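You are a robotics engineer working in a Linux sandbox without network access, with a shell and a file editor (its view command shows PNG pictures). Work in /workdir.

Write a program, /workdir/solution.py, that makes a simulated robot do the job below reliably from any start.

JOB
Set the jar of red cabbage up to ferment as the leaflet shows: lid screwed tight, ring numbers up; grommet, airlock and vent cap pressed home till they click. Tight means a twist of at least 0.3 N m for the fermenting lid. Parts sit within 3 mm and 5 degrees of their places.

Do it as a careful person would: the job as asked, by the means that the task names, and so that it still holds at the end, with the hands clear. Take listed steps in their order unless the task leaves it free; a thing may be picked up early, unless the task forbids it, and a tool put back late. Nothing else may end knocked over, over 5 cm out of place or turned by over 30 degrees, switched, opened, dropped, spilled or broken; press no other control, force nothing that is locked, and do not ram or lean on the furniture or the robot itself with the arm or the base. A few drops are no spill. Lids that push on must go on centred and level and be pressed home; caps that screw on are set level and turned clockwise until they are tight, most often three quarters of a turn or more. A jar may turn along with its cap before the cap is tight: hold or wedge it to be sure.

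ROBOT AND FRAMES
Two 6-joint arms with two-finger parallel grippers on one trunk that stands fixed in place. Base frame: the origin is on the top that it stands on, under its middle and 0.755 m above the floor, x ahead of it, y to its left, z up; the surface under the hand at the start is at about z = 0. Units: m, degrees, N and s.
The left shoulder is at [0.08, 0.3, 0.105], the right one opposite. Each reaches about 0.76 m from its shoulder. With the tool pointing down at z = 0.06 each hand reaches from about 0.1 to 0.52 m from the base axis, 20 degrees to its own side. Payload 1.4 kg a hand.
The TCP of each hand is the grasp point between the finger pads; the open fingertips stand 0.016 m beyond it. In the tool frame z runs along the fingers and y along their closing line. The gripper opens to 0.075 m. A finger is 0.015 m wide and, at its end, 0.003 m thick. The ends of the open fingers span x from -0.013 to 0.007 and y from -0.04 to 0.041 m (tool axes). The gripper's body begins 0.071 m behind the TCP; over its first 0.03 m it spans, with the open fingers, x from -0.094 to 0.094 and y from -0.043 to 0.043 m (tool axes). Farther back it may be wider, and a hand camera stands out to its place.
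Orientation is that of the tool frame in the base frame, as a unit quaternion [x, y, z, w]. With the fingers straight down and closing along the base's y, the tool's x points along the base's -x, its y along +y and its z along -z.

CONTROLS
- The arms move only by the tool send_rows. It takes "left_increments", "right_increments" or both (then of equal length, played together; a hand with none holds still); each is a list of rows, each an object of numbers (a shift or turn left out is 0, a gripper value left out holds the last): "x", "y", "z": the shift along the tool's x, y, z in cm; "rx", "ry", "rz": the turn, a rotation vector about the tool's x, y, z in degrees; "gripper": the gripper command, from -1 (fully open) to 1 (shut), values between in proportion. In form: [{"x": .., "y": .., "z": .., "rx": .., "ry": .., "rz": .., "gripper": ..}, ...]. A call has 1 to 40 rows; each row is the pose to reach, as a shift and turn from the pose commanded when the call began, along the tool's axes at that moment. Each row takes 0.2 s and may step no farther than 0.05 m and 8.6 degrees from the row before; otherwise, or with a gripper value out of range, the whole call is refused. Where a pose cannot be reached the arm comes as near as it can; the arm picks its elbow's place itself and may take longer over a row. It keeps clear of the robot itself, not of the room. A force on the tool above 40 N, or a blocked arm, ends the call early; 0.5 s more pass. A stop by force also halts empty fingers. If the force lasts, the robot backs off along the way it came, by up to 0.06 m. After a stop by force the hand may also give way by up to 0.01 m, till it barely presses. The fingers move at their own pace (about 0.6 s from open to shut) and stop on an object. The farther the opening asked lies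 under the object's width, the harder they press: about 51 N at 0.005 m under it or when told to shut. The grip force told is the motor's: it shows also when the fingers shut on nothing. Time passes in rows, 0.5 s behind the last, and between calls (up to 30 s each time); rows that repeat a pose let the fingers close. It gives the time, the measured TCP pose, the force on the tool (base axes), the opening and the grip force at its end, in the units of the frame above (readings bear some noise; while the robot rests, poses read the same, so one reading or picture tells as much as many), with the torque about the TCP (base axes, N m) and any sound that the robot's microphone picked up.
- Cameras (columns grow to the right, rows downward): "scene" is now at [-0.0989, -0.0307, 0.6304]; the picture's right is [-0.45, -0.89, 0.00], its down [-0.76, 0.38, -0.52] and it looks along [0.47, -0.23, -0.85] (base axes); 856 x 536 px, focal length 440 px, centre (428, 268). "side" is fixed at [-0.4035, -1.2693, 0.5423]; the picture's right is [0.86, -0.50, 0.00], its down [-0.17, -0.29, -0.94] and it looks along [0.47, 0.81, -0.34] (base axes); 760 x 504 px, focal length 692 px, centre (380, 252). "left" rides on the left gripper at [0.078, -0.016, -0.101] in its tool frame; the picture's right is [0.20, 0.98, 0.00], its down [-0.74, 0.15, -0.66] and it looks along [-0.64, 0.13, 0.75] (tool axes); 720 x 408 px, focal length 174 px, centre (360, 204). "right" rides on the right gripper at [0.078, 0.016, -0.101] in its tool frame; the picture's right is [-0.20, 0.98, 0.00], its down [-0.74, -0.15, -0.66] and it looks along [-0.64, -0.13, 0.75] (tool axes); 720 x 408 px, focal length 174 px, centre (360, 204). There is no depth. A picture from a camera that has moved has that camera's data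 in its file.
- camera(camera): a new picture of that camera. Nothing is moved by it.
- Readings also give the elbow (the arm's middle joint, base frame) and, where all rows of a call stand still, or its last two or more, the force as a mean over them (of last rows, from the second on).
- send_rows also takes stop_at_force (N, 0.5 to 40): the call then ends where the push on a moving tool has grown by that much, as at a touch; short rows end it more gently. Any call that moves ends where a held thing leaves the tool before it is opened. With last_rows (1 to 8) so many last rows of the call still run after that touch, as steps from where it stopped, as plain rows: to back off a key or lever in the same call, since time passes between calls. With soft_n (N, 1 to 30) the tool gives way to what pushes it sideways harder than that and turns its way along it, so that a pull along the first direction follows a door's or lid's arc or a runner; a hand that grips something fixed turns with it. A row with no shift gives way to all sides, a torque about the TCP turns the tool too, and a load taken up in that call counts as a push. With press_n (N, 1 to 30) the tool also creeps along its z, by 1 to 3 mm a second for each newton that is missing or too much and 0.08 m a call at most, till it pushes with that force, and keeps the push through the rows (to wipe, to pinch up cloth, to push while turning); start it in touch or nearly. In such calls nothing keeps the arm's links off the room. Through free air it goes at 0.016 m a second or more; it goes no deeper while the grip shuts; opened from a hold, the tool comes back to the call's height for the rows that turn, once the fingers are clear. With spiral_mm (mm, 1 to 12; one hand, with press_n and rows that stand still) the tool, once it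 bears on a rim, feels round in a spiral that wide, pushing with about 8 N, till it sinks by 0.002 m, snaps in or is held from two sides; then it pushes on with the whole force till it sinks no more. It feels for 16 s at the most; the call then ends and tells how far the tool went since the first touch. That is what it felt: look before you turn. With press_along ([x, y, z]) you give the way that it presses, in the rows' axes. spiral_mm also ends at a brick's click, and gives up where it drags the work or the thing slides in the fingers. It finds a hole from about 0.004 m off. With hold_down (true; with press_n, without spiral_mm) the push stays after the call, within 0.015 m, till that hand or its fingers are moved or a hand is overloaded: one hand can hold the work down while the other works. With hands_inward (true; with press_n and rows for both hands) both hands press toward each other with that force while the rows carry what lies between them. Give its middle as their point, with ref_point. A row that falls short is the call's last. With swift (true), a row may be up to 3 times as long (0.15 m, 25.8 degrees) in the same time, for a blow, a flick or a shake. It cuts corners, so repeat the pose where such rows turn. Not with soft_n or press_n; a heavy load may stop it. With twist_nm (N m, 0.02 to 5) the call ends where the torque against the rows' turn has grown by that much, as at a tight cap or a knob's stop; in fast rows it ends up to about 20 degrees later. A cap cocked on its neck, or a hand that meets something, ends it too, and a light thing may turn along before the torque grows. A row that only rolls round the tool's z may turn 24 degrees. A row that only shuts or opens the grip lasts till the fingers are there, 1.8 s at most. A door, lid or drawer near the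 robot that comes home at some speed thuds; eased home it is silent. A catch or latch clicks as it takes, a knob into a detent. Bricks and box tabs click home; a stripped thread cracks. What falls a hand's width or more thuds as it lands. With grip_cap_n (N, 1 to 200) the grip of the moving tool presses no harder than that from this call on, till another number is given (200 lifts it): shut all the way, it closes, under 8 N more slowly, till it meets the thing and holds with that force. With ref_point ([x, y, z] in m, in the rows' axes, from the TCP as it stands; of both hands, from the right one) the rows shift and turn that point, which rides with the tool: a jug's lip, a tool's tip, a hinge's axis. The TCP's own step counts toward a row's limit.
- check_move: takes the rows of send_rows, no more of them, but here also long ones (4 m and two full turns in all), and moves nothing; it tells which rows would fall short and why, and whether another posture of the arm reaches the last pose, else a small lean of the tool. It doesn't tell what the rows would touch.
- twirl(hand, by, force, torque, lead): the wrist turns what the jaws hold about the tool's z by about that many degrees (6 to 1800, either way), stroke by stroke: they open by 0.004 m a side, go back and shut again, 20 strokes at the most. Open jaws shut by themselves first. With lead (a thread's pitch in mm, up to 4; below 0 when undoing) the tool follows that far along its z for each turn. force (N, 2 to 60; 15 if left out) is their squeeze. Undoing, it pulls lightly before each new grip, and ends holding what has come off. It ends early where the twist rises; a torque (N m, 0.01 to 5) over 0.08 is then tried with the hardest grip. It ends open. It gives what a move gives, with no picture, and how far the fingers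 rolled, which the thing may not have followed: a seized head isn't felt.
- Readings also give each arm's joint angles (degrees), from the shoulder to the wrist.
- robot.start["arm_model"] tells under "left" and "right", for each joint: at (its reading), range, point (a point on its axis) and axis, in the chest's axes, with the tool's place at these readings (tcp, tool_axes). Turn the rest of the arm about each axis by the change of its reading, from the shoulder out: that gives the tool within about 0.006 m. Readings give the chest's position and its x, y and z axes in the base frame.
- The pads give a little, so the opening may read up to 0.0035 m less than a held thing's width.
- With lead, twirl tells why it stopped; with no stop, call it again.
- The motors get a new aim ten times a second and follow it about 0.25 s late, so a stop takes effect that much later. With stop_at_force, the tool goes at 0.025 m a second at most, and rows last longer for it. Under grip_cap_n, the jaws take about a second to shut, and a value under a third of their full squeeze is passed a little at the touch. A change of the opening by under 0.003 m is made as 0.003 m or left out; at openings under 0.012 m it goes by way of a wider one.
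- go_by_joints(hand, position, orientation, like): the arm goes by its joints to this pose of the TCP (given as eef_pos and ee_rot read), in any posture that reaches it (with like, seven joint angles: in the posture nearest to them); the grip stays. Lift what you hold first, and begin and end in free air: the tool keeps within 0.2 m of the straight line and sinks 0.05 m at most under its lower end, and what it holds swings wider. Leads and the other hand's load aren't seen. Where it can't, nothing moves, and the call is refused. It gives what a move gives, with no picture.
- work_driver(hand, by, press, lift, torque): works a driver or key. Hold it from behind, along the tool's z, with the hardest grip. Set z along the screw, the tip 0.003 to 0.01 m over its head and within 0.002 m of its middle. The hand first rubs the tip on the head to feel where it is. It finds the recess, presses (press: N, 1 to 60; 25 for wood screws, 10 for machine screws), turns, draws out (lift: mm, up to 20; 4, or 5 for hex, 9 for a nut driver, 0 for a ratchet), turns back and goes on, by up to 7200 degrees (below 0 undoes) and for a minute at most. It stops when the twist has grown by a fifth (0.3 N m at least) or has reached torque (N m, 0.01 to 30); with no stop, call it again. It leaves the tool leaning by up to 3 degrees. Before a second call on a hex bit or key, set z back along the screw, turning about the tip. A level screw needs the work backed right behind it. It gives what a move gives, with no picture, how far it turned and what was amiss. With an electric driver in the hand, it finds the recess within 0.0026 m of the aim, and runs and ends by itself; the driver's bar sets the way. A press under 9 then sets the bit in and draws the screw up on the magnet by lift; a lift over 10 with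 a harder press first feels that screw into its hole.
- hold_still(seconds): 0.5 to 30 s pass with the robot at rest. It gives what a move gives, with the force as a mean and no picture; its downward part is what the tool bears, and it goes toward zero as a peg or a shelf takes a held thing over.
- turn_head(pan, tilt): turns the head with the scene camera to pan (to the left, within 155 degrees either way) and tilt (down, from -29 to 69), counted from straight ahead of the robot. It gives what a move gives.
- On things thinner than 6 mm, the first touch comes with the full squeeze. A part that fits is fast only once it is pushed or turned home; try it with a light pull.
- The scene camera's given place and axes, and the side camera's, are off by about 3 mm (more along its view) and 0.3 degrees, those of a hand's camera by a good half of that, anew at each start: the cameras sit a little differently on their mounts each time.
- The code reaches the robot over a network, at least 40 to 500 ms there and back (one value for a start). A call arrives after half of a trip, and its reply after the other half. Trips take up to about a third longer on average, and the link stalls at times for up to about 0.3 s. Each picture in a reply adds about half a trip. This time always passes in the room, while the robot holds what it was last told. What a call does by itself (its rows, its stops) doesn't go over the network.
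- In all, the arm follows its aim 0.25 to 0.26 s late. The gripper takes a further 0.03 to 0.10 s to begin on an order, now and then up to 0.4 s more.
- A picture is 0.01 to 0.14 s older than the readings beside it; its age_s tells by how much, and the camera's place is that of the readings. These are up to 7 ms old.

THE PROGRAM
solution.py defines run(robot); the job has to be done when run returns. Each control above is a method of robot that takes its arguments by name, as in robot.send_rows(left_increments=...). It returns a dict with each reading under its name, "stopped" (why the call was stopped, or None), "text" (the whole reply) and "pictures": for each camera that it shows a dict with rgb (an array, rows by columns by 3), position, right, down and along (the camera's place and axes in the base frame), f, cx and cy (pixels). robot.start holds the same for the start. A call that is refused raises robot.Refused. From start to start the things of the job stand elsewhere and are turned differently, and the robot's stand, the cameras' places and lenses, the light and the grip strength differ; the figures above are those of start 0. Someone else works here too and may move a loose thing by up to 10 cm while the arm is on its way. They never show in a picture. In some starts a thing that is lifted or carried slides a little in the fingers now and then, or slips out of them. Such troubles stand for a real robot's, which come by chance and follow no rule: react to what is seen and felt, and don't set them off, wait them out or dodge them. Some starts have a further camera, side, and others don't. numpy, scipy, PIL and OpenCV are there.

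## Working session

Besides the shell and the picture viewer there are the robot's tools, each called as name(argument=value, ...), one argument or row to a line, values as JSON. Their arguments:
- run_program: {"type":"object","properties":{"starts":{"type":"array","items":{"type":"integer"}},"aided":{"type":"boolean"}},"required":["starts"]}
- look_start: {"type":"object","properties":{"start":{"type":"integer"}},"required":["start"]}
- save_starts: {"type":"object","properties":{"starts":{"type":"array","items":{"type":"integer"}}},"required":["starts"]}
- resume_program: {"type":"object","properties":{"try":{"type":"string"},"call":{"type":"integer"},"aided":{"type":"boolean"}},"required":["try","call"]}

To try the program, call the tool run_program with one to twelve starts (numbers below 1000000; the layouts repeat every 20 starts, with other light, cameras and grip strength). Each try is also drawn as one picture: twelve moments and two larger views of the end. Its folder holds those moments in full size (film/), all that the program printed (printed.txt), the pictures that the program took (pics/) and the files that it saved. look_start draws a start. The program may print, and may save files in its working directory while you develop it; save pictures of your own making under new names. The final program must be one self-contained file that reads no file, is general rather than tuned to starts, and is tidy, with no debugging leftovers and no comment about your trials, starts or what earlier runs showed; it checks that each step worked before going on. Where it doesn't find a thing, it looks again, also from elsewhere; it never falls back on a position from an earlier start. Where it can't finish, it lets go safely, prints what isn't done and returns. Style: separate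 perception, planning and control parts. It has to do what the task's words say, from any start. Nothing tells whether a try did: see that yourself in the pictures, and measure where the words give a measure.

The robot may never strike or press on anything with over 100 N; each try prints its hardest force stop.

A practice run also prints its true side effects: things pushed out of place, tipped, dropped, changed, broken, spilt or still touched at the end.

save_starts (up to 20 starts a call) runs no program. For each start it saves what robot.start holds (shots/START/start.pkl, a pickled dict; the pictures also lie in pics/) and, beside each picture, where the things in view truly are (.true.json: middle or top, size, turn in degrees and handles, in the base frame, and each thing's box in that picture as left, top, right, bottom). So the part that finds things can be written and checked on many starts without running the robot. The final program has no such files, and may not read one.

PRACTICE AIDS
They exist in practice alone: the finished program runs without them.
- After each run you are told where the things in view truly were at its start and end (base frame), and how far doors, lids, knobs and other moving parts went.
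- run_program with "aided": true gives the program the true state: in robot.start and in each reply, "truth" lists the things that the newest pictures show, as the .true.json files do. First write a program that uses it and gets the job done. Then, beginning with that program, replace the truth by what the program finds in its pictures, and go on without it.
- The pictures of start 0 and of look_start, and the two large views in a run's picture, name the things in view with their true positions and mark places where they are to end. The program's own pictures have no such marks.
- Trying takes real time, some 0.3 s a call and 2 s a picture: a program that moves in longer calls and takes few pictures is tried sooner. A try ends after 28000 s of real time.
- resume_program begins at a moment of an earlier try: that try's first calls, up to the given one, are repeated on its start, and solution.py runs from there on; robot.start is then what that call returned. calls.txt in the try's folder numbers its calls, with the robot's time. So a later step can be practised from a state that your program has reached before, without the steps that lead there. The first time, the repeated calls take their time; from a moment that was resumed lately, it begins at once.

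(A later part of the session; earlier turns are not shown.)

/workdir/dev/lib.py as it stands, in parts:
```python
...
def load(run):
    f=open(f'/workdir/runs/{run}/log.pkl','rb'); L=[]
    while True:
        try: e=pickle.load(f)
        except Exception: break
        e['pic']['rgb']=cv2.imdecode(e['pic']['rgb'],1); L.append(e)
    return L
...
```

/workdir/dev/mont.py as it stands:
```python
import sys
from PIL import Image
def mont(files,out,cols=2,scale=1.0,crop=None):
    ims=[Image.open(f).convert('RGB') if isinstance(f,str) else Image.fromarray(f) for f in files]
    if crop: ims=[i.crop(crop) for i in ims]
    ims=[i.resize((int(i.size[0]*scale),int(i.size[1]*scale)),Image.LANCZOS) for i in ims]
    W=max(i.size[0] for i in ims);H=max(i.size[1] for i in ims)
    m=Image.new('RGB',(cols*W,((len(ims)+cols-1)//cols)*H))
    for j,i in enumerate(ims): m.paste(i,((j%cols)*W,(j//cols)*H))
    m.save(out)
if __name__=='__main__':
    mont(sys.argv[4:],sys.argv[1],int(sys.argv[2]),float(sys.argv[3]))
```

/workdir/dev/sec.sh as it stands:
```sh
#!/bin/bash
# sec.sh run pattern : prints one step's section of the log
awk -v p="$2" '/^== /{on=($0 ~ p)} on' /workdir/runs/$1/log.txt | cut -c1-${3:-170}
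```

```bash
cd /workdir && cat dev/lib.py | head -40; cat > dev/t84.py <<'EOF'
"""truth trace of parts: t84.py RUN part,part"""
import sys,pickle,numpy as np
def recs(run):
    f=open(f'/workdir/runs/{run}/log.pkl','rb')
    while True:
        try: yield pickle.load(f)
        except EOFError: return
for run in sys.argv[2:]:
    last=None; print('---',run)
    for n,r in enumerate(recs(run)):
        t=r['truth']; b=np.r_[t['fermenting board']['centre'][:2],0]
        now=[(tuple(np.round((np.array(t[k]['centre'])-b)*1000).astype(int).tolist()),t[k]['yaw']) for p in sys.argv[1].split(',') for k in t if k.endswith(p)]
        key=[x[0] for x in now]
        if key!=last and now[0][0][2]>100 : print(n,r['tag'],r['cam'],'t=%.0f'%r['last']['clock'],now)
        last=key
EOF
python3 dev/t84.py plate,weight,cabbage 039_start140 039_start141 039_start150; python3 dev/t84.py float,airlock 039_start147; dev/sec.sh 039_start147 float | grep -v merits
```

```text
import glob,pickle,json,sys,time,os
exec(''.join(open(f).read() for f in sorted(glob.glob('/workdir/src/p*.py'))))
sys.path.insert(0,'/workdir/dev')
from mont import mont
np.set_printoptions(linewidth=200,precision=3,suppress=True)
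def rd(l,h): return pose(l[h+'_eef_pos'],Rotation.from_quat(l[h+'_ee_rot']).as_matrix())
def start(s): return pickle.load(open(f'/workdir/shots/{s%20}/start.pkl','rb'))
def truth0(s): return {t['name']:t for c in('side','left','right','scene') for t in json.load(open(f'/workdir/shots/{s%20}/pics/000_{c}.true.json'))['things']}
def draw(v,curves=(),scale=1,crop=None,blocks=False,gamma=1):
    im=cv2.resize((np.clip(v.image/255,0,1)**gamma*255).astype(np.uint8),None,fx=scale,fy=scale,interpolation=cv2.INTER_CUBIC)
    if blocks:
        for b in v.blocks:
            if v.depth(b.corners).min()>0.005:
                cv2.polylines(im,[cv2.convexHull(np.clip((v.project(b.corners)+.5)*scale,-1e4,1e4).astype(np.int32))],True,(0,255,255),1)
    for P,col in curves:
        P=np.asarray(P)
        if len(P)==0: continue
        uv=v.project(P[v.depth(P)>0.01]) if P.shape[1]==3 else P
        for p in (uv+0.5)*scale-0.5:
            if np.abs(p).max()<1e4: cv2.circle(im,(int(round(p[0]*16)),int(round(p[1]*16))),10,col,-1,cv2.LINE_AA,4)
    if crop is not None:
        c=(np.array(crop)*scale).astype(int); im=cv2.copyMakeBorder(im,600,600,600,600,cv2.BORDER_CONSTANT)[c[1]+600:c[3]+600,c[0]+600:c[2]+600]
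    return im
def filepic(path):
    from PIL import Image
    d=json.load(open(path[:-4]+'.json')); d['rgb']=np.array(Image.open(path).convert('RGB')); return d
def load(run):
    f=open(f'/workdir/runs/{run}/log.pkl','rb'); L=[]
    while True:
        try: e=pickle.load(f)
        except Exception: break
        e['pic']['rgb']=cv2.imdecode(e['pic']['rgb'],1); L.append(e)
    return L
def replay(run,upto=None):
    """views of a logged run, localised anew"""
    st=pickle.load(open(f'/workdir/runs/{run}/start.pkl','rb')); L=load(run)[:upto]
    arms={h:Arm(st['arm_model'][h],np.array([0,0,.105])) for h in SIDES}
    S=Sight(arms,{c:filepic(f'/workdir/runs/{run}/pics/000_{c}.png') for c in SIDES}); S.anchor(filepic(f'/workdir/runs/{run}/pics/000_scene.png')); V=[]
    for e in L:
        J={h:arms[h].joints_for(rd(e['last'],h)) for h in SIDES}
--- 039_start140
15 press plate right t=92 [((2, 2, 183), 55.0), ((59, 99, 28), 69.0), ((0, 0, 75), -90.0)]
17 press plate right t=95 [((0, 0, 160), 55.0), ((59, 99, 28), 69.0), ((0, 0, 75), -90.0)]
19 press plate right t=99 [((-2, -1, 147), 55.0), ((59, 99, 28), 69.0), ((0, 0, 75), -90.0)]
21 press plate right t=102 [((-1, -1, 116), 55.0), ((59, 99, 28), 69.0), ((0, 0, 75), -90.0)]
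23 press plate right t=107 [((0, 0, 113), 55.0), ((59, 99, 28), 69.0), ((0, 0, 75), -90.0)]
30 stoneware weight right t=149 [((0, 0, 113), 55.0), ((3, 1, 175), 98.0), ((0, 0, 75), -90.0)]
32 stoneware weight right t=152 [((0, 0, 113), 55.0), ((-2, 3, 153), 98.0), ((0, 0, 75), -90.0)]
34 stoneware weight right t=159 [((-2, -1, 113), 55.0), ((-2, -1, 139), 98.0), ((0, 0, 75), -90.0)]
36 stoneware weight right t=162 [((-1, -1, 113), 55.0), ((-1, 0, 113), 98.0), ((0, 0, 75), -90.0)]
38 stoneware weight right t=166 [((-1, 0, 113), 55.0), ((0, -1, 112), 99.0), ((0, 0, 75), -90.0)]
40 stoneware weight right t=171 [((-1, 0, 113), 55.0), ((0, -1, 111), 99.0), ((0, 0, 75), -90.0)]
49 fermenting lid right t=214 [((-3, -2, 113), 55.0), ((-2, -2, 111), 98.0), ((-1, -1, 75), -90.0)]
53 fermenting lid right t=249 [((-2, -1, 113), 53.0), ((-1, -1, 111), 97.0), ((1, 0, 75), -92.0)]
55 fermenting lid right t=275 [((-2, -1, 113), 53.0), ((-1, -1, 111), 96.0), ((0, 0, 75), -92.0)]
59 fermenting lid right t=326 [((-2, -1, 113), 51.0), ((-2, -1, 111), 94.0), ((0, 0, 75), -95.0)]
99 airlock left t=540 [((-3, -1, 113), 51.0), ((-2, -1, 111), 94.0), ((0, 0, 75), -95.0)]
--- 039_start141
15 press plate right t=85 [((-1, 1, 184), -108.0), ((104, 171, 28), 124.0), ((0, 0, 75), -90.0)]
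17 press plate right t=88 [((-1, 0, 160), -108.0), ((104, 171, 28), 124.0), ((0, 0, 75), -90.0)]
19 press plate right t=94 [((-2, -1, 147), -109.0), ((104, 171, 28), 124.0), ((0, 0, 75), -90.0)]
21 press plate right t=98 [((0, -1, 113), -108.0), ((104, 171, 28), 124.0), ((0, 0, 75), -90.0)]
23 press plate right t=104 [((1, 0, 113), -108.0), ((104, 171, 28), 124.0), ((0, 0, 75), -90.0)]
30 stoneware weight left t=141 [((1, 0, 113), -108.0), ((3, 1, 179), 99.0), ((0, 0, 75), -90.0)]
32 stoneware weight left t=145 [((1, 0, 113), -108.0), ((3, 2, 148), 99.0), ((0, 0, 75), -90.0)]
34 stoneware weight left t=154 [((-1, 3, 113), -108.0), ((-1, 4, 142), 99.0), ((0, 0, 75), -90.0)]
36 stoneware weight left t=158 [((-2, 1, 113), -109.0), ((-2, 0, 116), 98.0), ((0, 0, 75), -90.0)]
38 stoneware weight left t=164 [((-1, -1, 113), -109.0), ((-2, -2, 112), 98.0), ((0, 0, 75), -90.0)]
40 stoneware weight left t=166 [((-1, -1, 113), -109.0), ((0, -1, 119), 98.0), ((0, 0, 75), -90.0)]
42 stoneware weight left t=173 [((-1, -1, 113), -109.0), ((0, -2, 111), 97.0), ((0, 0, 75), -90.0)]
44 stoneware weight left t=176 [((0, 1, 113), -109.0), ((1, 1, 113), 98.0), ((0, 0, 75), -90.0)]
46 stoneware weight left t=179 [((0, 0, 113), -109.0), ((-1, 0, 112), 98.0), ((0, 0, 75), -90.0)]
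48 stoneware weight left t=186 [((0, 0, 113), -109.0), ((-1, 0, 111), 98.0), ((0, 0, 75), -90.0)]
57 fermenting lid right t=235 [((-1, -2, 113), -110.0), ((-2, -2, 112), 98.0), ((0, -1, 75), -90.0)]
59 fermenting lid right t=240 [((-2, -2, 113), -110.0), ((-3, -2, 111), 98.0), ((-1, -1, 75), -90.0)]
61 fermenting lid right t=268 [((-2, -1, 113), -110.0), ((-3, -2, 111), 98.0), ((0, -1, 75), -90.0)]
63 fermenting lid right t=294 [((-2, -1, 113), -110.0), ((-3, -2, 111), 97.0), ((-1, 0, 75), -91.0)]
65 fermenting lid right t=319 [((-2, -1, 113), -111.0), ((-3, -1, 111), 97.0), ((0, 0, 75), -91.0)]
89 grommet right t=444 [((-1, -1, 113), -111.0), ((-2, -1, 111), 96.0), ((0, 0, 75), -92.0)]
--- 039_start150
17 press plate left t=90 [((-2, 4, 185), 76.0), ((128, 187, 26), -177.0), ((0, 0, 75), -90.0)]
19 press plate left t=97 [((-1, 0, 158), 76.0), ((128, 187, 26), -177.0), ((0, 0, 75), -90.0)]
21 press plate left t=102 [((0, 2, 147), 76.0), ((128, 187, 26), -177.0), ((0, 0, 75), -90.0)]
23 press plate left t=106 [((1, 1, 115), 76.0), ((128, 187, 26), -177.0), ((0, 0, 75), -90.0)]
25 press plate left t=112 [((-1, -1, 113), 76.0), ((128, 187, 26), -177.0), ((0, 0, 75), -90.0)]
32 stoneware weight left t=150 [((-1, -1, 113), 76.0), ((-1, -1, 175), 133.0), ((0, 0, 75), -90.0)]
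34 stoneware weight left t=154 [((-1, -1, 113), 76.0), ((3, 0, 155), 132.0), ((0, 0, 75), -90.0)]
36 stoneware weight left t=160 [((-1, 2, 113), 81.0), ((-1, 3, 134), 133.0), ((0, 0, 75), -90.0)]
38 stoneware weight left t=163 [((0, 0, 113), 81.0), ((0, -1, 112), 132.0), ((0, 0, 75), -90.0)]
40 stoneware weight left t=170 [((1, 1, 113), 81.0), ((2, 1, 111), 133.0), ((0, 0, 75), -90.0)]
42 stoneware weight left t=172 [((1, 1, 113), 81.0), ((0, 0, 115), 132.0), ((0, 0, 75), -90.0)]
44 stoneware weight left t=179 [((1, 0, 113), 81.0), ((1, -1, 112), 133.0), ((0, 0, 75), -90.0)]
46 stoneware weight left t=182 [((1, 0, 113), 81.0), ((1, 1, 113), 133.0), ((0, 0, 75), -90.0)]
48 stoneware weight left t=188 [((1, 1, 113), 80.0), ((1, 1, 111), 133.0), ((0, 0, 75), -90.0)]
50 stoneware weight left t=191 [((1, 1, 113), 80.0), ((1, 1, 112), 133.0), ((0, 0, 75), -90.0)]
52 stoneware weight left t=197 [((0, 0, 113), 80.0), ((1, 0, 111), 133.0), ((0, 0, 75), -90.0)]
63 fermenting lid left t=253 [((0, 1, 113), 80.0), ((1, 1, 111), 133.0), ((0, 1, 75), -90.0)]
69 fermenting lid left t=322 [((1, 1, 113), 79.0), ((2, 1, 111), 132.0), ((0, 1, 75), -91.0)]
73 fermenting lid left t=372 [((1, 0, 113), 76.0), ((2, 0, 111), 129.0), ((0, 0, 75), -94.0)]
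--- 039_start147
123 airlock float right t=682 [((1, 0, 287), -76.0), ((0, 0, 203), 22.0)]
125 airlock float right t=687 [((0, 0, 259), -77.0), ((0, 0, 203), 22.0)]
127 airlock float right t=692 [((0, -1, 247), -76.0), ((0, 0, 203), 22.0)]
129 airlock float right t=696 [((0, -1, 246), -77.0), ((0, 0, 203), 22.0)]
131 airlock float right t=701 [((1, 0, 244), -78.0), ((0, 0, 203), 22.0)]
133 airlock float right t=705 [((2, 0, 244), -78.0), ((0, 0, 203), 22.0)]
135 airlock float right t=709 [((2, -1, 244), -77.0), ((0, 0, 203), 22.0)]
137 airlock float right t=713 [((1, 0, 245), -75.0), ((0, 0, 203), 22.0)]
139 airlock float right t=718 [((2, -1, 212), -75.0), ((0, 0, 203), 22.0)]
150 vent cap right t=772 [((2, -2, 212), -75.0), ((0, 0, 203), 22.0)]
== airlock float t=647 resume at 393 cpu 80
grasp direct right lean 36 width 20 cost 2.6
  look c399 pics [120] float q0.75 (m0.69 s0.79 sh1.0) at [   9.9 -195.1   26. ] tilt 0.2 | true [  12. -196.   26.] tilt 0
  look c401 pics [121, 120] float q0.73 (m0.77 s0.70 sh2.0) at [  12.6 -195.    25.8] tilt 0.2 | true [  12. -196.   26.] tilt 0
  at grasp [-0.79 -0.63 -0.68 -0.06  0.17  0.13]
  look c403 pics [122, 121, 120] float q0.90 (m0.89 s0.90 sh2.2) at [  12.7 -195.1   24.5] tilt 3.8 | true [  12. -196.   26.] tilt 0
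  at grasp [-0.14  0.44  0.29 -0.88 -3.33  0.16]
  closed 18.9 force 11.6
  watcher left
  measure c413 pics [123, 124] float q0.74 (m0.77 s0.72 sh1.7) at [  1.1   0.4 286. ] tilt 4.9 | true [  1.   0. 287.] tilt 6 moved [-0.96  1.22  2.01  2.52 -3.51]
       lid s0.84 sh1.0 ring s0.86 sh1.2 grommet s0.65 sh0.9 airlock s0.67 sh1.7 cam [-1.1  1.1  0. ]
  offset [  1.43   1.6  107.54] entry 77.0 tilt 4.9
  poised [-0.28  0.13  0.22 -0.11 -0.19]
  measure c418 pics [125, 126] float q0.72 (m0.72 s0.73 sh1.5) at [ -0.5   0.2 259. ] tilt 1.4 | true [  0.   0. 259.] tilt 1 moved [-0.31  1.15  0.4   0.75  0.8 ]
       lid s0.85 sh1.2 ring s0.87 sh1.3 grommet s0.84 sh1.0 airlock s0.62 sh1.5 cam [-0.7  0.9 -0.6]
  offset [-0.63 -0.09 80.52] entry 77.0 tilt 1.4
  poised [ 0.37  0.28 -0.2   0.39 -0.07]
  lowered None [-0.13 -1.42 69.34] [1.6, 2.2, 2.3]
  measure c423 pics [127, 128] float q0.66 (m0.60 s0.82 sh0.8) at [  0.   -1.5 246.6] tilt 0.3 | true [  0.  -1. 247.] tilt 2 moved [-0.25 -0.48 -1.1   0.11 -0.53]
       lid s0.83 sh1.2 ring s0.86 sh1.4 grommet s0.89 sh0.9 airlock s0.66 sh1.5 cam [-0.6  0.4 -0.5]
  offset [-0.02 -1.39 68.08] entry 77.0 tilt 0.3
  poised [ 0.04  0.49 -0.55 -0.17 -0.15]
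  measure c429 pics [129, 130] float q0.68 (m0.61 s0.90 sh0.7) at [  0.2  -0.9 245.3] tilt 1.0 | true [  0.  -1. 246.] tilt 3 moved [-0.02 -0.06 -0.1   0.11 -0.15]
       lid s0.83 sh1.3 ring s0.85 sh1.4 grommet s0.86 sh0.9 airlock s0.61 sh1.5 cam [-0.7  0.6 -0.7]
  offset [ 0.09 -0.7  66.79] entry 77.0 tilt 1.0
  poised [-0.58 -0.32  0.07 -0.34 -0.31]
  measure c435 pics [131, 132] float q0.63 (m0.62 s0.88 sh0.6) at [  0.7   0.1 243.7] tilt 1.9 | true [  1.   0. 244.] tilt 3 moved [ 0.02 -0.11 -0.04  0.17 -0.31]
       lid s0.84 sh1.2 ring s0.81 sh1.4 grommet s0.67 sh0.9 airlock s0.71 sh1.4 cam [-0.4  0.4 -0.8]
  offset [ 0.48  0.47 65.25] entry 77.0 tilt 1.9
  poised [-0.84 -0.1  -0.08 -0.51 -0.34]
  measure c441 pics [133, 134] float q0.68 (m0.65 s0.86 sh0.7) at [  1.3  -0.3 244. ] tilt 2.4 | true [  2.   0. 244.] tilt 4 moved [ 0.18  0.27 -0.03  0.08 -0.3 ]
       lid s0.83 sh1.2 ring s0.80 sh1.4 grommet s0.69 sh0.9 airlock s0.64 sh1.5 cam [-0.5  0.7 -0.8]
  offset [ 1.06  0.2  65.49] entry 77.0 tilt 2.4
  poised [-1.03  0.19 -0.01 -0.58 -0.37]
  measure c447 pics [135, 136] float q0.68 (m0.67 s0.86 sh0.7) at [  1.5  -1.  244. ] tilt 2.7 | true [  2.  -1. 244.] tilt 4 moved [ 0.02 -0.24 -0.    0.08 -0.15]
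       lid s0.83 sh1.2 ring s0.78 sh1.4 grommet s0.74 sh0.9 airlock s0.67 sh1.5 cam [-0.5  0.7 -0.8]
  offset [ 1.19 -0.44 65.5 ] entry 77.0 tilt 2.7
  poised [-0.48 -0.41 -0.1  -0.58 -0.34]
  measure c453 pics [137, 138] float q0.68 (m0.64 s0.84 sh0.8) at [  0.5  -0.1 244.4] tilt 2.7 | true [  1.   0. 245.] tilt 4 moved [ 0.03  0.33 -0.05  0.08 -0.2 ]
       lid s0.78 sh1.2 ring s0.87 sh1.4 grommet s0.67 sh0.9 airlock s0.68 sh1.4 cam [-0.3  0.9 -1. ]
  offset [ 0.19  0.48 65.91] entry 77.0 tilt 2.7
  inspect c457 pics [139, 140] float q0.25 (m-0.00 s0.48 sh0.8) at [ -2.3  -0.6 231.1] tilt 20.7 | true [  2.  -1. 212.] tilt 0
       lid s0.87 sh1.0 ring s0.85 sh1.3 grommet s0.82 sh1.0 airlock s0.65 sh1.6 cam [-1.2  0.4  0.2]
    sunk float 0.068 [ 1.6 -1.6  0. ]
  ended [ 1.6 -1.6  0. ] tilt 0.0 fast True
```

```bash
cd /workdir && dev/sec.sh 039_start140 lid | grep -v merits | head -30; dev/sec.sh 039_start141 lid | grep -v merits | sed -n 8,34p; cat > dev/t85.py <<'EOF'
"""shift of the jar's contents during the lid step"""
import sys,pickle,numpy as np,glob,re
def recs(run):
    f=open(f'{run}/log.pkl','rb')
    while True:
        try: yield pickle.load(f)
        except Exception: return
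for run in sorted(sum((glob.glob('/workdir/runs/%s_*'%p) for p in sys.argv[1:]),[])):
    rows=[]
    for r in recs(run):
        t=r['truth']; b=np.r_[t['fermenting board']['centre'][:2],0]
        try: rows.append((r['tag'],*[np.round((np.array(t[k]['centre'])-b)*1000) for k in('press plate','stoneware weight','jar of red cabbage','fermenting lid')]))
        except KeyError: pass
    L=[x for x in rows if x[0]=='fermenting lid']
    if not L or rows[-1][4][2]>147 or rows[-1][4][2]<140: continue
    rel=lambda x:(x[1]+x[2])[:2]/2-x[3][:2]
    ent=next(x for x in L if 140<x[4][2]<155); txt=open(run+'/log.txt').read(); sec=txt.split('== fermenting lid')[1].split('\n== ')[0]
    print(run.split('/')[-1],'before',rel(L[0]),'entered',rel(ent)-rel(L[0]),'screwed',rel(L[-1])-rel(ent),'later',rel(rows[-1])-rel(L[-1]),'final',rows[-1][1][:2],rows[-1][2][:2],'lowered',sec.count('lowered'),re.findall(r'lowered.*',sec)[-1][8:60])
EOF
python3 dev/t85.py 029 039
```

```text
== fermenting lid t=171 resume at 88 cpu 35
grasp direct right lean 22 width 45 cost 3.4
  look c94 pics [42, 5, 11] lid q0.87 (m0.89 s0.85 sh2.8) at [  5.3 305.5  35.3] tilt 0.2 | true [  5. 305.  37.] tilt 0
  look c96 pics [43, 42] lid q0.70 (m0.93 s0.55 sh2.0) at [  5.7 306.   34.8] tilt 0.4 | true [  5. 305.  37.] tilt 0
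  at grasp [ 0.19  0.68 -1.69 -0.35  0.16 -0.3 ]
  look c98 pics [44, 43, 42] lid q0.73 (m0.89 s0.63 sh2.9) at [  5.6 305.3  35.9] tilt 0.2 | true [  5. 305.  37.] tilt 0
  at grasp [-0.48  0.86 -0.2  -0.45  0.31 -0.35]
  closed 44.9 force 51.4
  watcher left
  measure c104 pics [45, 46] lid q0.57 (m0.50 s0.61 sh1.7) at [  1.3  -2.5 186.8] tilt 2.1 | true [  1.  -2. 187.] tilt 1 moved [-2.43 -0.73  0.1  -0.96  1.47]
       jar s0.81 sh1.3 cam [-0.6 -1.   0.3]
  offset [ 1.65 -3.29 27.45] entry 2.2 tilt 2.1
  poised [ 0.22  0.52 -0.33  0.06 -0.06]
  measure c107 pics [47, 48] lid q0.60 (m0.43 s0.71 sh1.7) at [ -1.7   0.7 165.3] tilt 0.2 | true [ -1.  -1. 166.] tilt 1 moved [-0.18 -0.12 -0.18 -0.77 -0.11]
       jar s0.98 sh0.3 cam [ 0.7 -2.2  0.2]
  offset [-1.84  0.66  5.94] entry 2.2 tilt 0.2
  poised [ 0.19  0.02 -0.2   0.05  0.19]
  lowered None [-1.96  0.24 -6.4 ] [1.3, 1.0, 1.5]
  measure c114 pics [49, 50] lid q0.62 (m0.51 s0.69 sh1.7) at [ -1.1  -0.5 153.4] tilt 1.1 | true [ -1.  -1. 153.] tilt 2 moved [-0.3  -0.3   0.65 -0.58 -0.51]
       jar s0.00 sh0.0 cam [ 0.  -1.8  0.5]
  offset [-1.51 -0.21 -6.03] entry 2.2 tilt 1.1
  pushed 3 [-1.4   0.21 -7.01] [-3.3, -0.8, -0.6] open 44.9 true [  0.  -1. 153.] tilt 2
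  pushed 5 [-1.2  -0.31 -7.29] [0.4, 0.1, 6.4] open 44.9 true [  0.  -1. 153.] tilt 2
  measure c119 pics [51, 52] lid q0.62 (m0.53 s0.69 sh1.7) at [ -1.2   0.  152.7] tilt 0.6 | true [  0.  -1. 153.] tilt 2 moved [ 0.31 -0.32  0.31 -0.6  -0.16]
       jar s0.00 sh0.0 cam [ 0.1 -1.9  0.2]
  offset [-1.41  0.14 -6.74] entry 2.2 tilt 0.6
  turned 20 lag 1.2 twist 0.14 net -0.00 [-0.27  0.14 -7.41] [1.9, 0.7, 4.8]
  turned 39 lag 1.2 twist 0.13 net -0.01 [-0.33  0.19 -7.61] [2.8, 2.0, 5.3]
  turned 58 lag 1.4 twist 0.14 net -0.00 [-0.37  0.35 -7.86] [4.1, 1.9, 7.1]
  turned 78 lag 1.4 twist 0.16 net 0.02 [-0.35  0.27 -8.37] [-1.9, -0.3, 0.2]
  closed 45.7 force 51.9
  watcher left
  measure c134 pics [53, 54] lid q0.65 (m0.55 s0.72 sh1.8) at [  2.4   0.2 186.7] tilt 1.3 | true [  3.   0. 187.] tilt 1 moved [-1.48 -0.04  0.37 -0.47  0.6 ]
       jar s0.78 sh1.3 cam [ 0.3 -1.1  0.5]
  offset [ 2.71 -0.26 27.27] entry 2.2 tilt 1.3
  poised [-0.53  0.16 -0.17 -0.01 -0.03]
  measure c137 pics [55, 56] lid q0.61 (m0.45 s0.72 sh1.8) at [  0.4   0.5 164.7] tilt 0.4 | true [  0.   0. 166.] tilt 1 moved [-0.87  0.05  0.03 -0.09  0.27]
       jar s0.96 sh0.2 cam [ 0.1 -2.7  0.9]
  offset [0.21 0.54 5.26] entry 2.2 tilt 0.4
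  poised [-0.52 -0.31  0.3   0.09 -0.15]
  lowered None [ 0.56 -0.25 -8.31] [2.2, 2.2, 1.9]
  measure c144 pics [57, 58] lid q0.63 (m0.49 s0.72 sh1.8) at [  0.8  -1.1 152.6] tilt 0.5 | true [  1.  -1. 152.] tilt 1 moved [ 0.09 -0.38  0.66 -0.32 -0.7 ]
       jar s0.00 sh0.0 cam [-0.  -1.6  0.1]
  offset [ 0.69 -0.87 -6.8 ] entry 2.2 tilt 0.5
  pushed 3 [ 0.11 -0.7  -7.54] [-3.0, -1.4, -1.1] open 45.7 true [ -1.  -1. 152.] tilt 0
  pushed 5 [-0.03 -0.75 -7.88] [-3.0, -2.0, 5.1] open 45.7 true [  0.  -1. 152.] tilt 0
  measure c149 pics [59, 60] lid q0.65 (m0.51 s0.74 sh1.8) at [ -0.3  -0.4 152. ] tilt 0.3 | true [  0.  -1. 152.] tilt 0 moved [ 0.39 -0.44  0.51 -0.37 -0.16]
       jar s0.00 sh0.0 cam [ 0.  -1.6  0.1]
  offset [-0.14 -0.35 -7.4 ] entry 2.2 tilt 0.3
  turned 20 lag 1.2 twist 0.15 net 0.00 [-0.32 -0.13 -7.33] [1.0, 0.5, 7.1]
  turned 39 lag 1.0 twist 0.10 net -0.03 [-0.53 -0.12 -7.71] [0.9, 0.4, 6.1]
  turned 58 lag 1.2 twist 0.15 net -0.00 [-0.43 -0.12 -7.92] [0.5, 1.4, 4.9]
  turned 78 lag 1.4 twist 0.12 net -0.01 [-0.46  0.1  -8.1 ] [-1.0, -1.2, 2.5]
  turned 97 lag 1.2 twist 0.10 net -0.02 [-0.45  0.22 -8.58] [-1.2, -0.8, 3.1]
  turned 117 lag 1.1 twist 0.14 net 0.01 [-0.37  0.47 -9.08] [-1.0, -2.6, 2.1]
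  turned 130 lag 1.0 twist 0.07 net -0.04 [-0.34  0.28 -9.29] [-0.9, -3.0, 2.1]
  closed 45.7 force 48.6
029_start100 before [ 0.  -0.5] entered [0. 0.] screwed [ 0.  -0.5] later [0. 0.] final [ 0. -1.] [ 0. -1.] lowered 1 None [-0.62 -0.08 -7.2 ] [1.5, 0.7, 0.4]
029_start101 before [0.5 0.5] entered [0. 0.] screwed [0. 0.] later [-0.5 -0.5] final [0. 1.] [0. 1.] lowered 1 None [-0.58  0.57 -6.18] [1.9, 0.7, 1.4]
029_start102 before [-1.  0.] entered [0. 1.] screwed [0. 0.] later [1. 0.] final [0. 1.] [0. 1.] lowered 2 None [ 0.32 -0.56 -6.21] [0.9, -0.6, 0.0]
029_start103 before [-1.  1.] entered [-0.5  0. ] screwed [0. 0.] later [0. 0.] final [-2.  1.] [-1.  1.] lowered 1 None [-0.29 -0.95 -6.63] [-0.3, 0.4, -1.6]
029_start105 before [-0.5  0. ] entered [0. 0.] screwed [ 0. -1.] later [0. 0.] final [ 0. -1.] [-1. -1.] lowered 1 None [-0.37 -0.27 -6.09] [1.7, 0.4, 1.3]
029_start107 before [-1.  0.] entered [ 0.  -0.5] screwed [-0.5  0. ] later [0. 0.] final [-2. -1.] [-1.  0.] lowered 1 None [ 0.35 -0.18 -7.7 ] [0.5, 1.6, 1.4]
029_start111 before [ 0.  -0.5] entered [0. 0.] screwed [0. 0.] later [ 0.  -0.5] final [ 0. -1.] [ 0. -1.] lowered 1 None [ 0.22  0.23 -7.76] [1.2, 0.9, 0.7]
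029_start113 before [0. 0.] entered [0.  0.5] screwed [0. 0.] later [0.  0.5] final [0. 1.] [0. 1.] lowered 1 None [-0.49  0.5  -6.5 ] [1.2, -2.6, 2.1]
029_start69 before [0.5 0. ] entered [-1.  1.] screwed [ 1. -1.] later [0. 0.] final [0. 0.] [1. 0.] lowered 1 None [-0.23  0.34 -7.64] [2.1, -2.5, 1.7]
029_start86 before [-0.5  0.5] entered [-0.5  1.5] screwed [0. 0.] later [0. 0.] final [-1.  2.] [-1.  2.] lowered 1 None [-1.65 -0.66 -7.09] [2.6, -3.5, 5.3]
029_start92 before [ 0.5 -1. ] entered [-1.  -0.5] screwed [1.5 0. ] later [ 0.  -0.5] final [ 1. -2.] [ 1. -2.] lowered 1 None [-0.93  0.46 -6.75] [1.8, -0.6, 1.6]
029_start96 before [0. 0.] entered [0. 1.] screwed [ 0. -1.] later [-0.5  0. ] final [-1.  1.] [0. 1.] lowered 1 None [-0.52 -0.77 -6.89] [3.0, -2.4, 1.2]
039_start140 before [-0.5 -0.5] entered [-1.  -0.5] screwed [-0.5  0. ] later [-0.5  0. ] final [-3. -1.] [-2. -1.] lowered 1 None [-1.96  0.24 -6.4 ] [1.3, 1.0, 1.5]
039_start141 before [-0.5  0. ] entered [-1. -1.] screwed [-1.  0.] later [1. 0.] final [-1. -1.] [-2. -1.] lowered 1 None [ 0.56 -0.25 -8.31] [2.2, 2.2, 1.9]
039_start142 before [ 0.  -0.5] entered [-0.5  1. ] screwed [ 0.5 -1. ] later [0. 0.] final [0. 0.] [ 0. -1.] lowered 1 None [-1.64  0.35 -7.62] [2.5, -3.0, 0.9]
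039_start143 before [0.  0.5] entered [0. 0.] screwed [1. 1.] later [-1. -1.] final [0. 0.] [0. 1.] lowered 1 None [-0.2   0.24 -7.66] [3.2, 1.8, 2.4]
039_start144 before [-0.5  0. ] entered [0. 0.] screwed [0.5 0. ] later [0. 0.] final [0. 0.] [0. 0.] lowered 1 None [ 0.19  0.67 -6.68] [2.6, -2.3, 2.6]
039_start145 before [0. 1.] entered [ 1.  -0.5] screwed [-1.   0.5] later [0.5 0. ] final [0. 1.] [1. 1.] lowered 1 None [-0.66 -0.37 -4.82] [2.6, 0.9, 1.8]
039_start146 before [0. 0.] entered [-1.  1.] screwed [0. 0.] later [0. 0.] final [-1.  1.] [-1.  1.] lowered 1 None [-0.5  -1.18 -7.43] [2.0, -3.2, 3.3]
039_start147 before [-0.5  0.5] entered [0. 0.] screwed [-0.5  0.5] later [0. 0.] final [-1.  1.] [-1.  1.] lowered 1 None [-0.57 -1.04 -6.41] [1.5, 2.7, 1.7]
039_start148 before [-0.5 -0.5] entered [0.5 1. ] screwed [-1.  1.] later [ 0.  -0.5] final [-1.  1.] [-1.  1.] lowered 1 None [-1.57 -0.02 -6.34] [1.0, -0.2, 1.7]
039_start149 before [0.  0.5] entered [0.  0.5] screwed [ 1.  -0.5] later [0.  0.5] final [1. 1.] [1. 1.] lowered 1 None [-0.8   1.08 -3.66] [1.6, -0.2, 0.7]
039_start150 before [0.5 0. ] entered [0. 0.] screwed [1. 0.] later [0. 0.] final [1. 0.] [2. 0.] lowered 1 None [-0.74  0.23 -7.13] [0.6, -1.9, 0.7]
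039_start151 before [0.  0.5] entered [0. 0.] screwed [-1.  0.] later [0. 0.] final [-1.  1.] [-1.  0.] lowered 1 None [-0.79 -1.44 -5.79] [1.0, 1.9, 2.7]
```

```bash
cd /workdir; ls; wc -l src/*.py; cat dev/final.sh; cat dev/build.sh
```

```text
__pycache__
dev
kin0.py
kin1.py
pics
runs
shots
solution.py
src
start0
v
   171 src/p0_geometry.py
   156 src/p1_things.py
   118 src/p1_z_parts.py
   240 src/p2_robot.py
   266 src/p3_views.py
   469 src/p4_parts.py
   517 src/p5_plan.py
   202 src/p6_control.py
   848 src/p7_job.py
  2987 total
#!/bin/bash
# final.sh: builds the tidy solution.py (no DEV lines)
cd /workdir; cat src/p*.py | grep -v '# DEV$' > solution.py; python3 -m py_compile solution.py && wc -l solution.py; grep -nE "\b(say|note|tell|truly|mark|begin|finish|in_tool)\(|DEV|debug" solution.py; awk 'length>125' solution.py | wc -l
#!/bin/bash
# build.sh [extra files]: concatenates src + extras into solution.py
cd /workdir; cat src/p*.py "$@" > solution.py; python3 -m py_compile solution.py && wc -l solution.py
```

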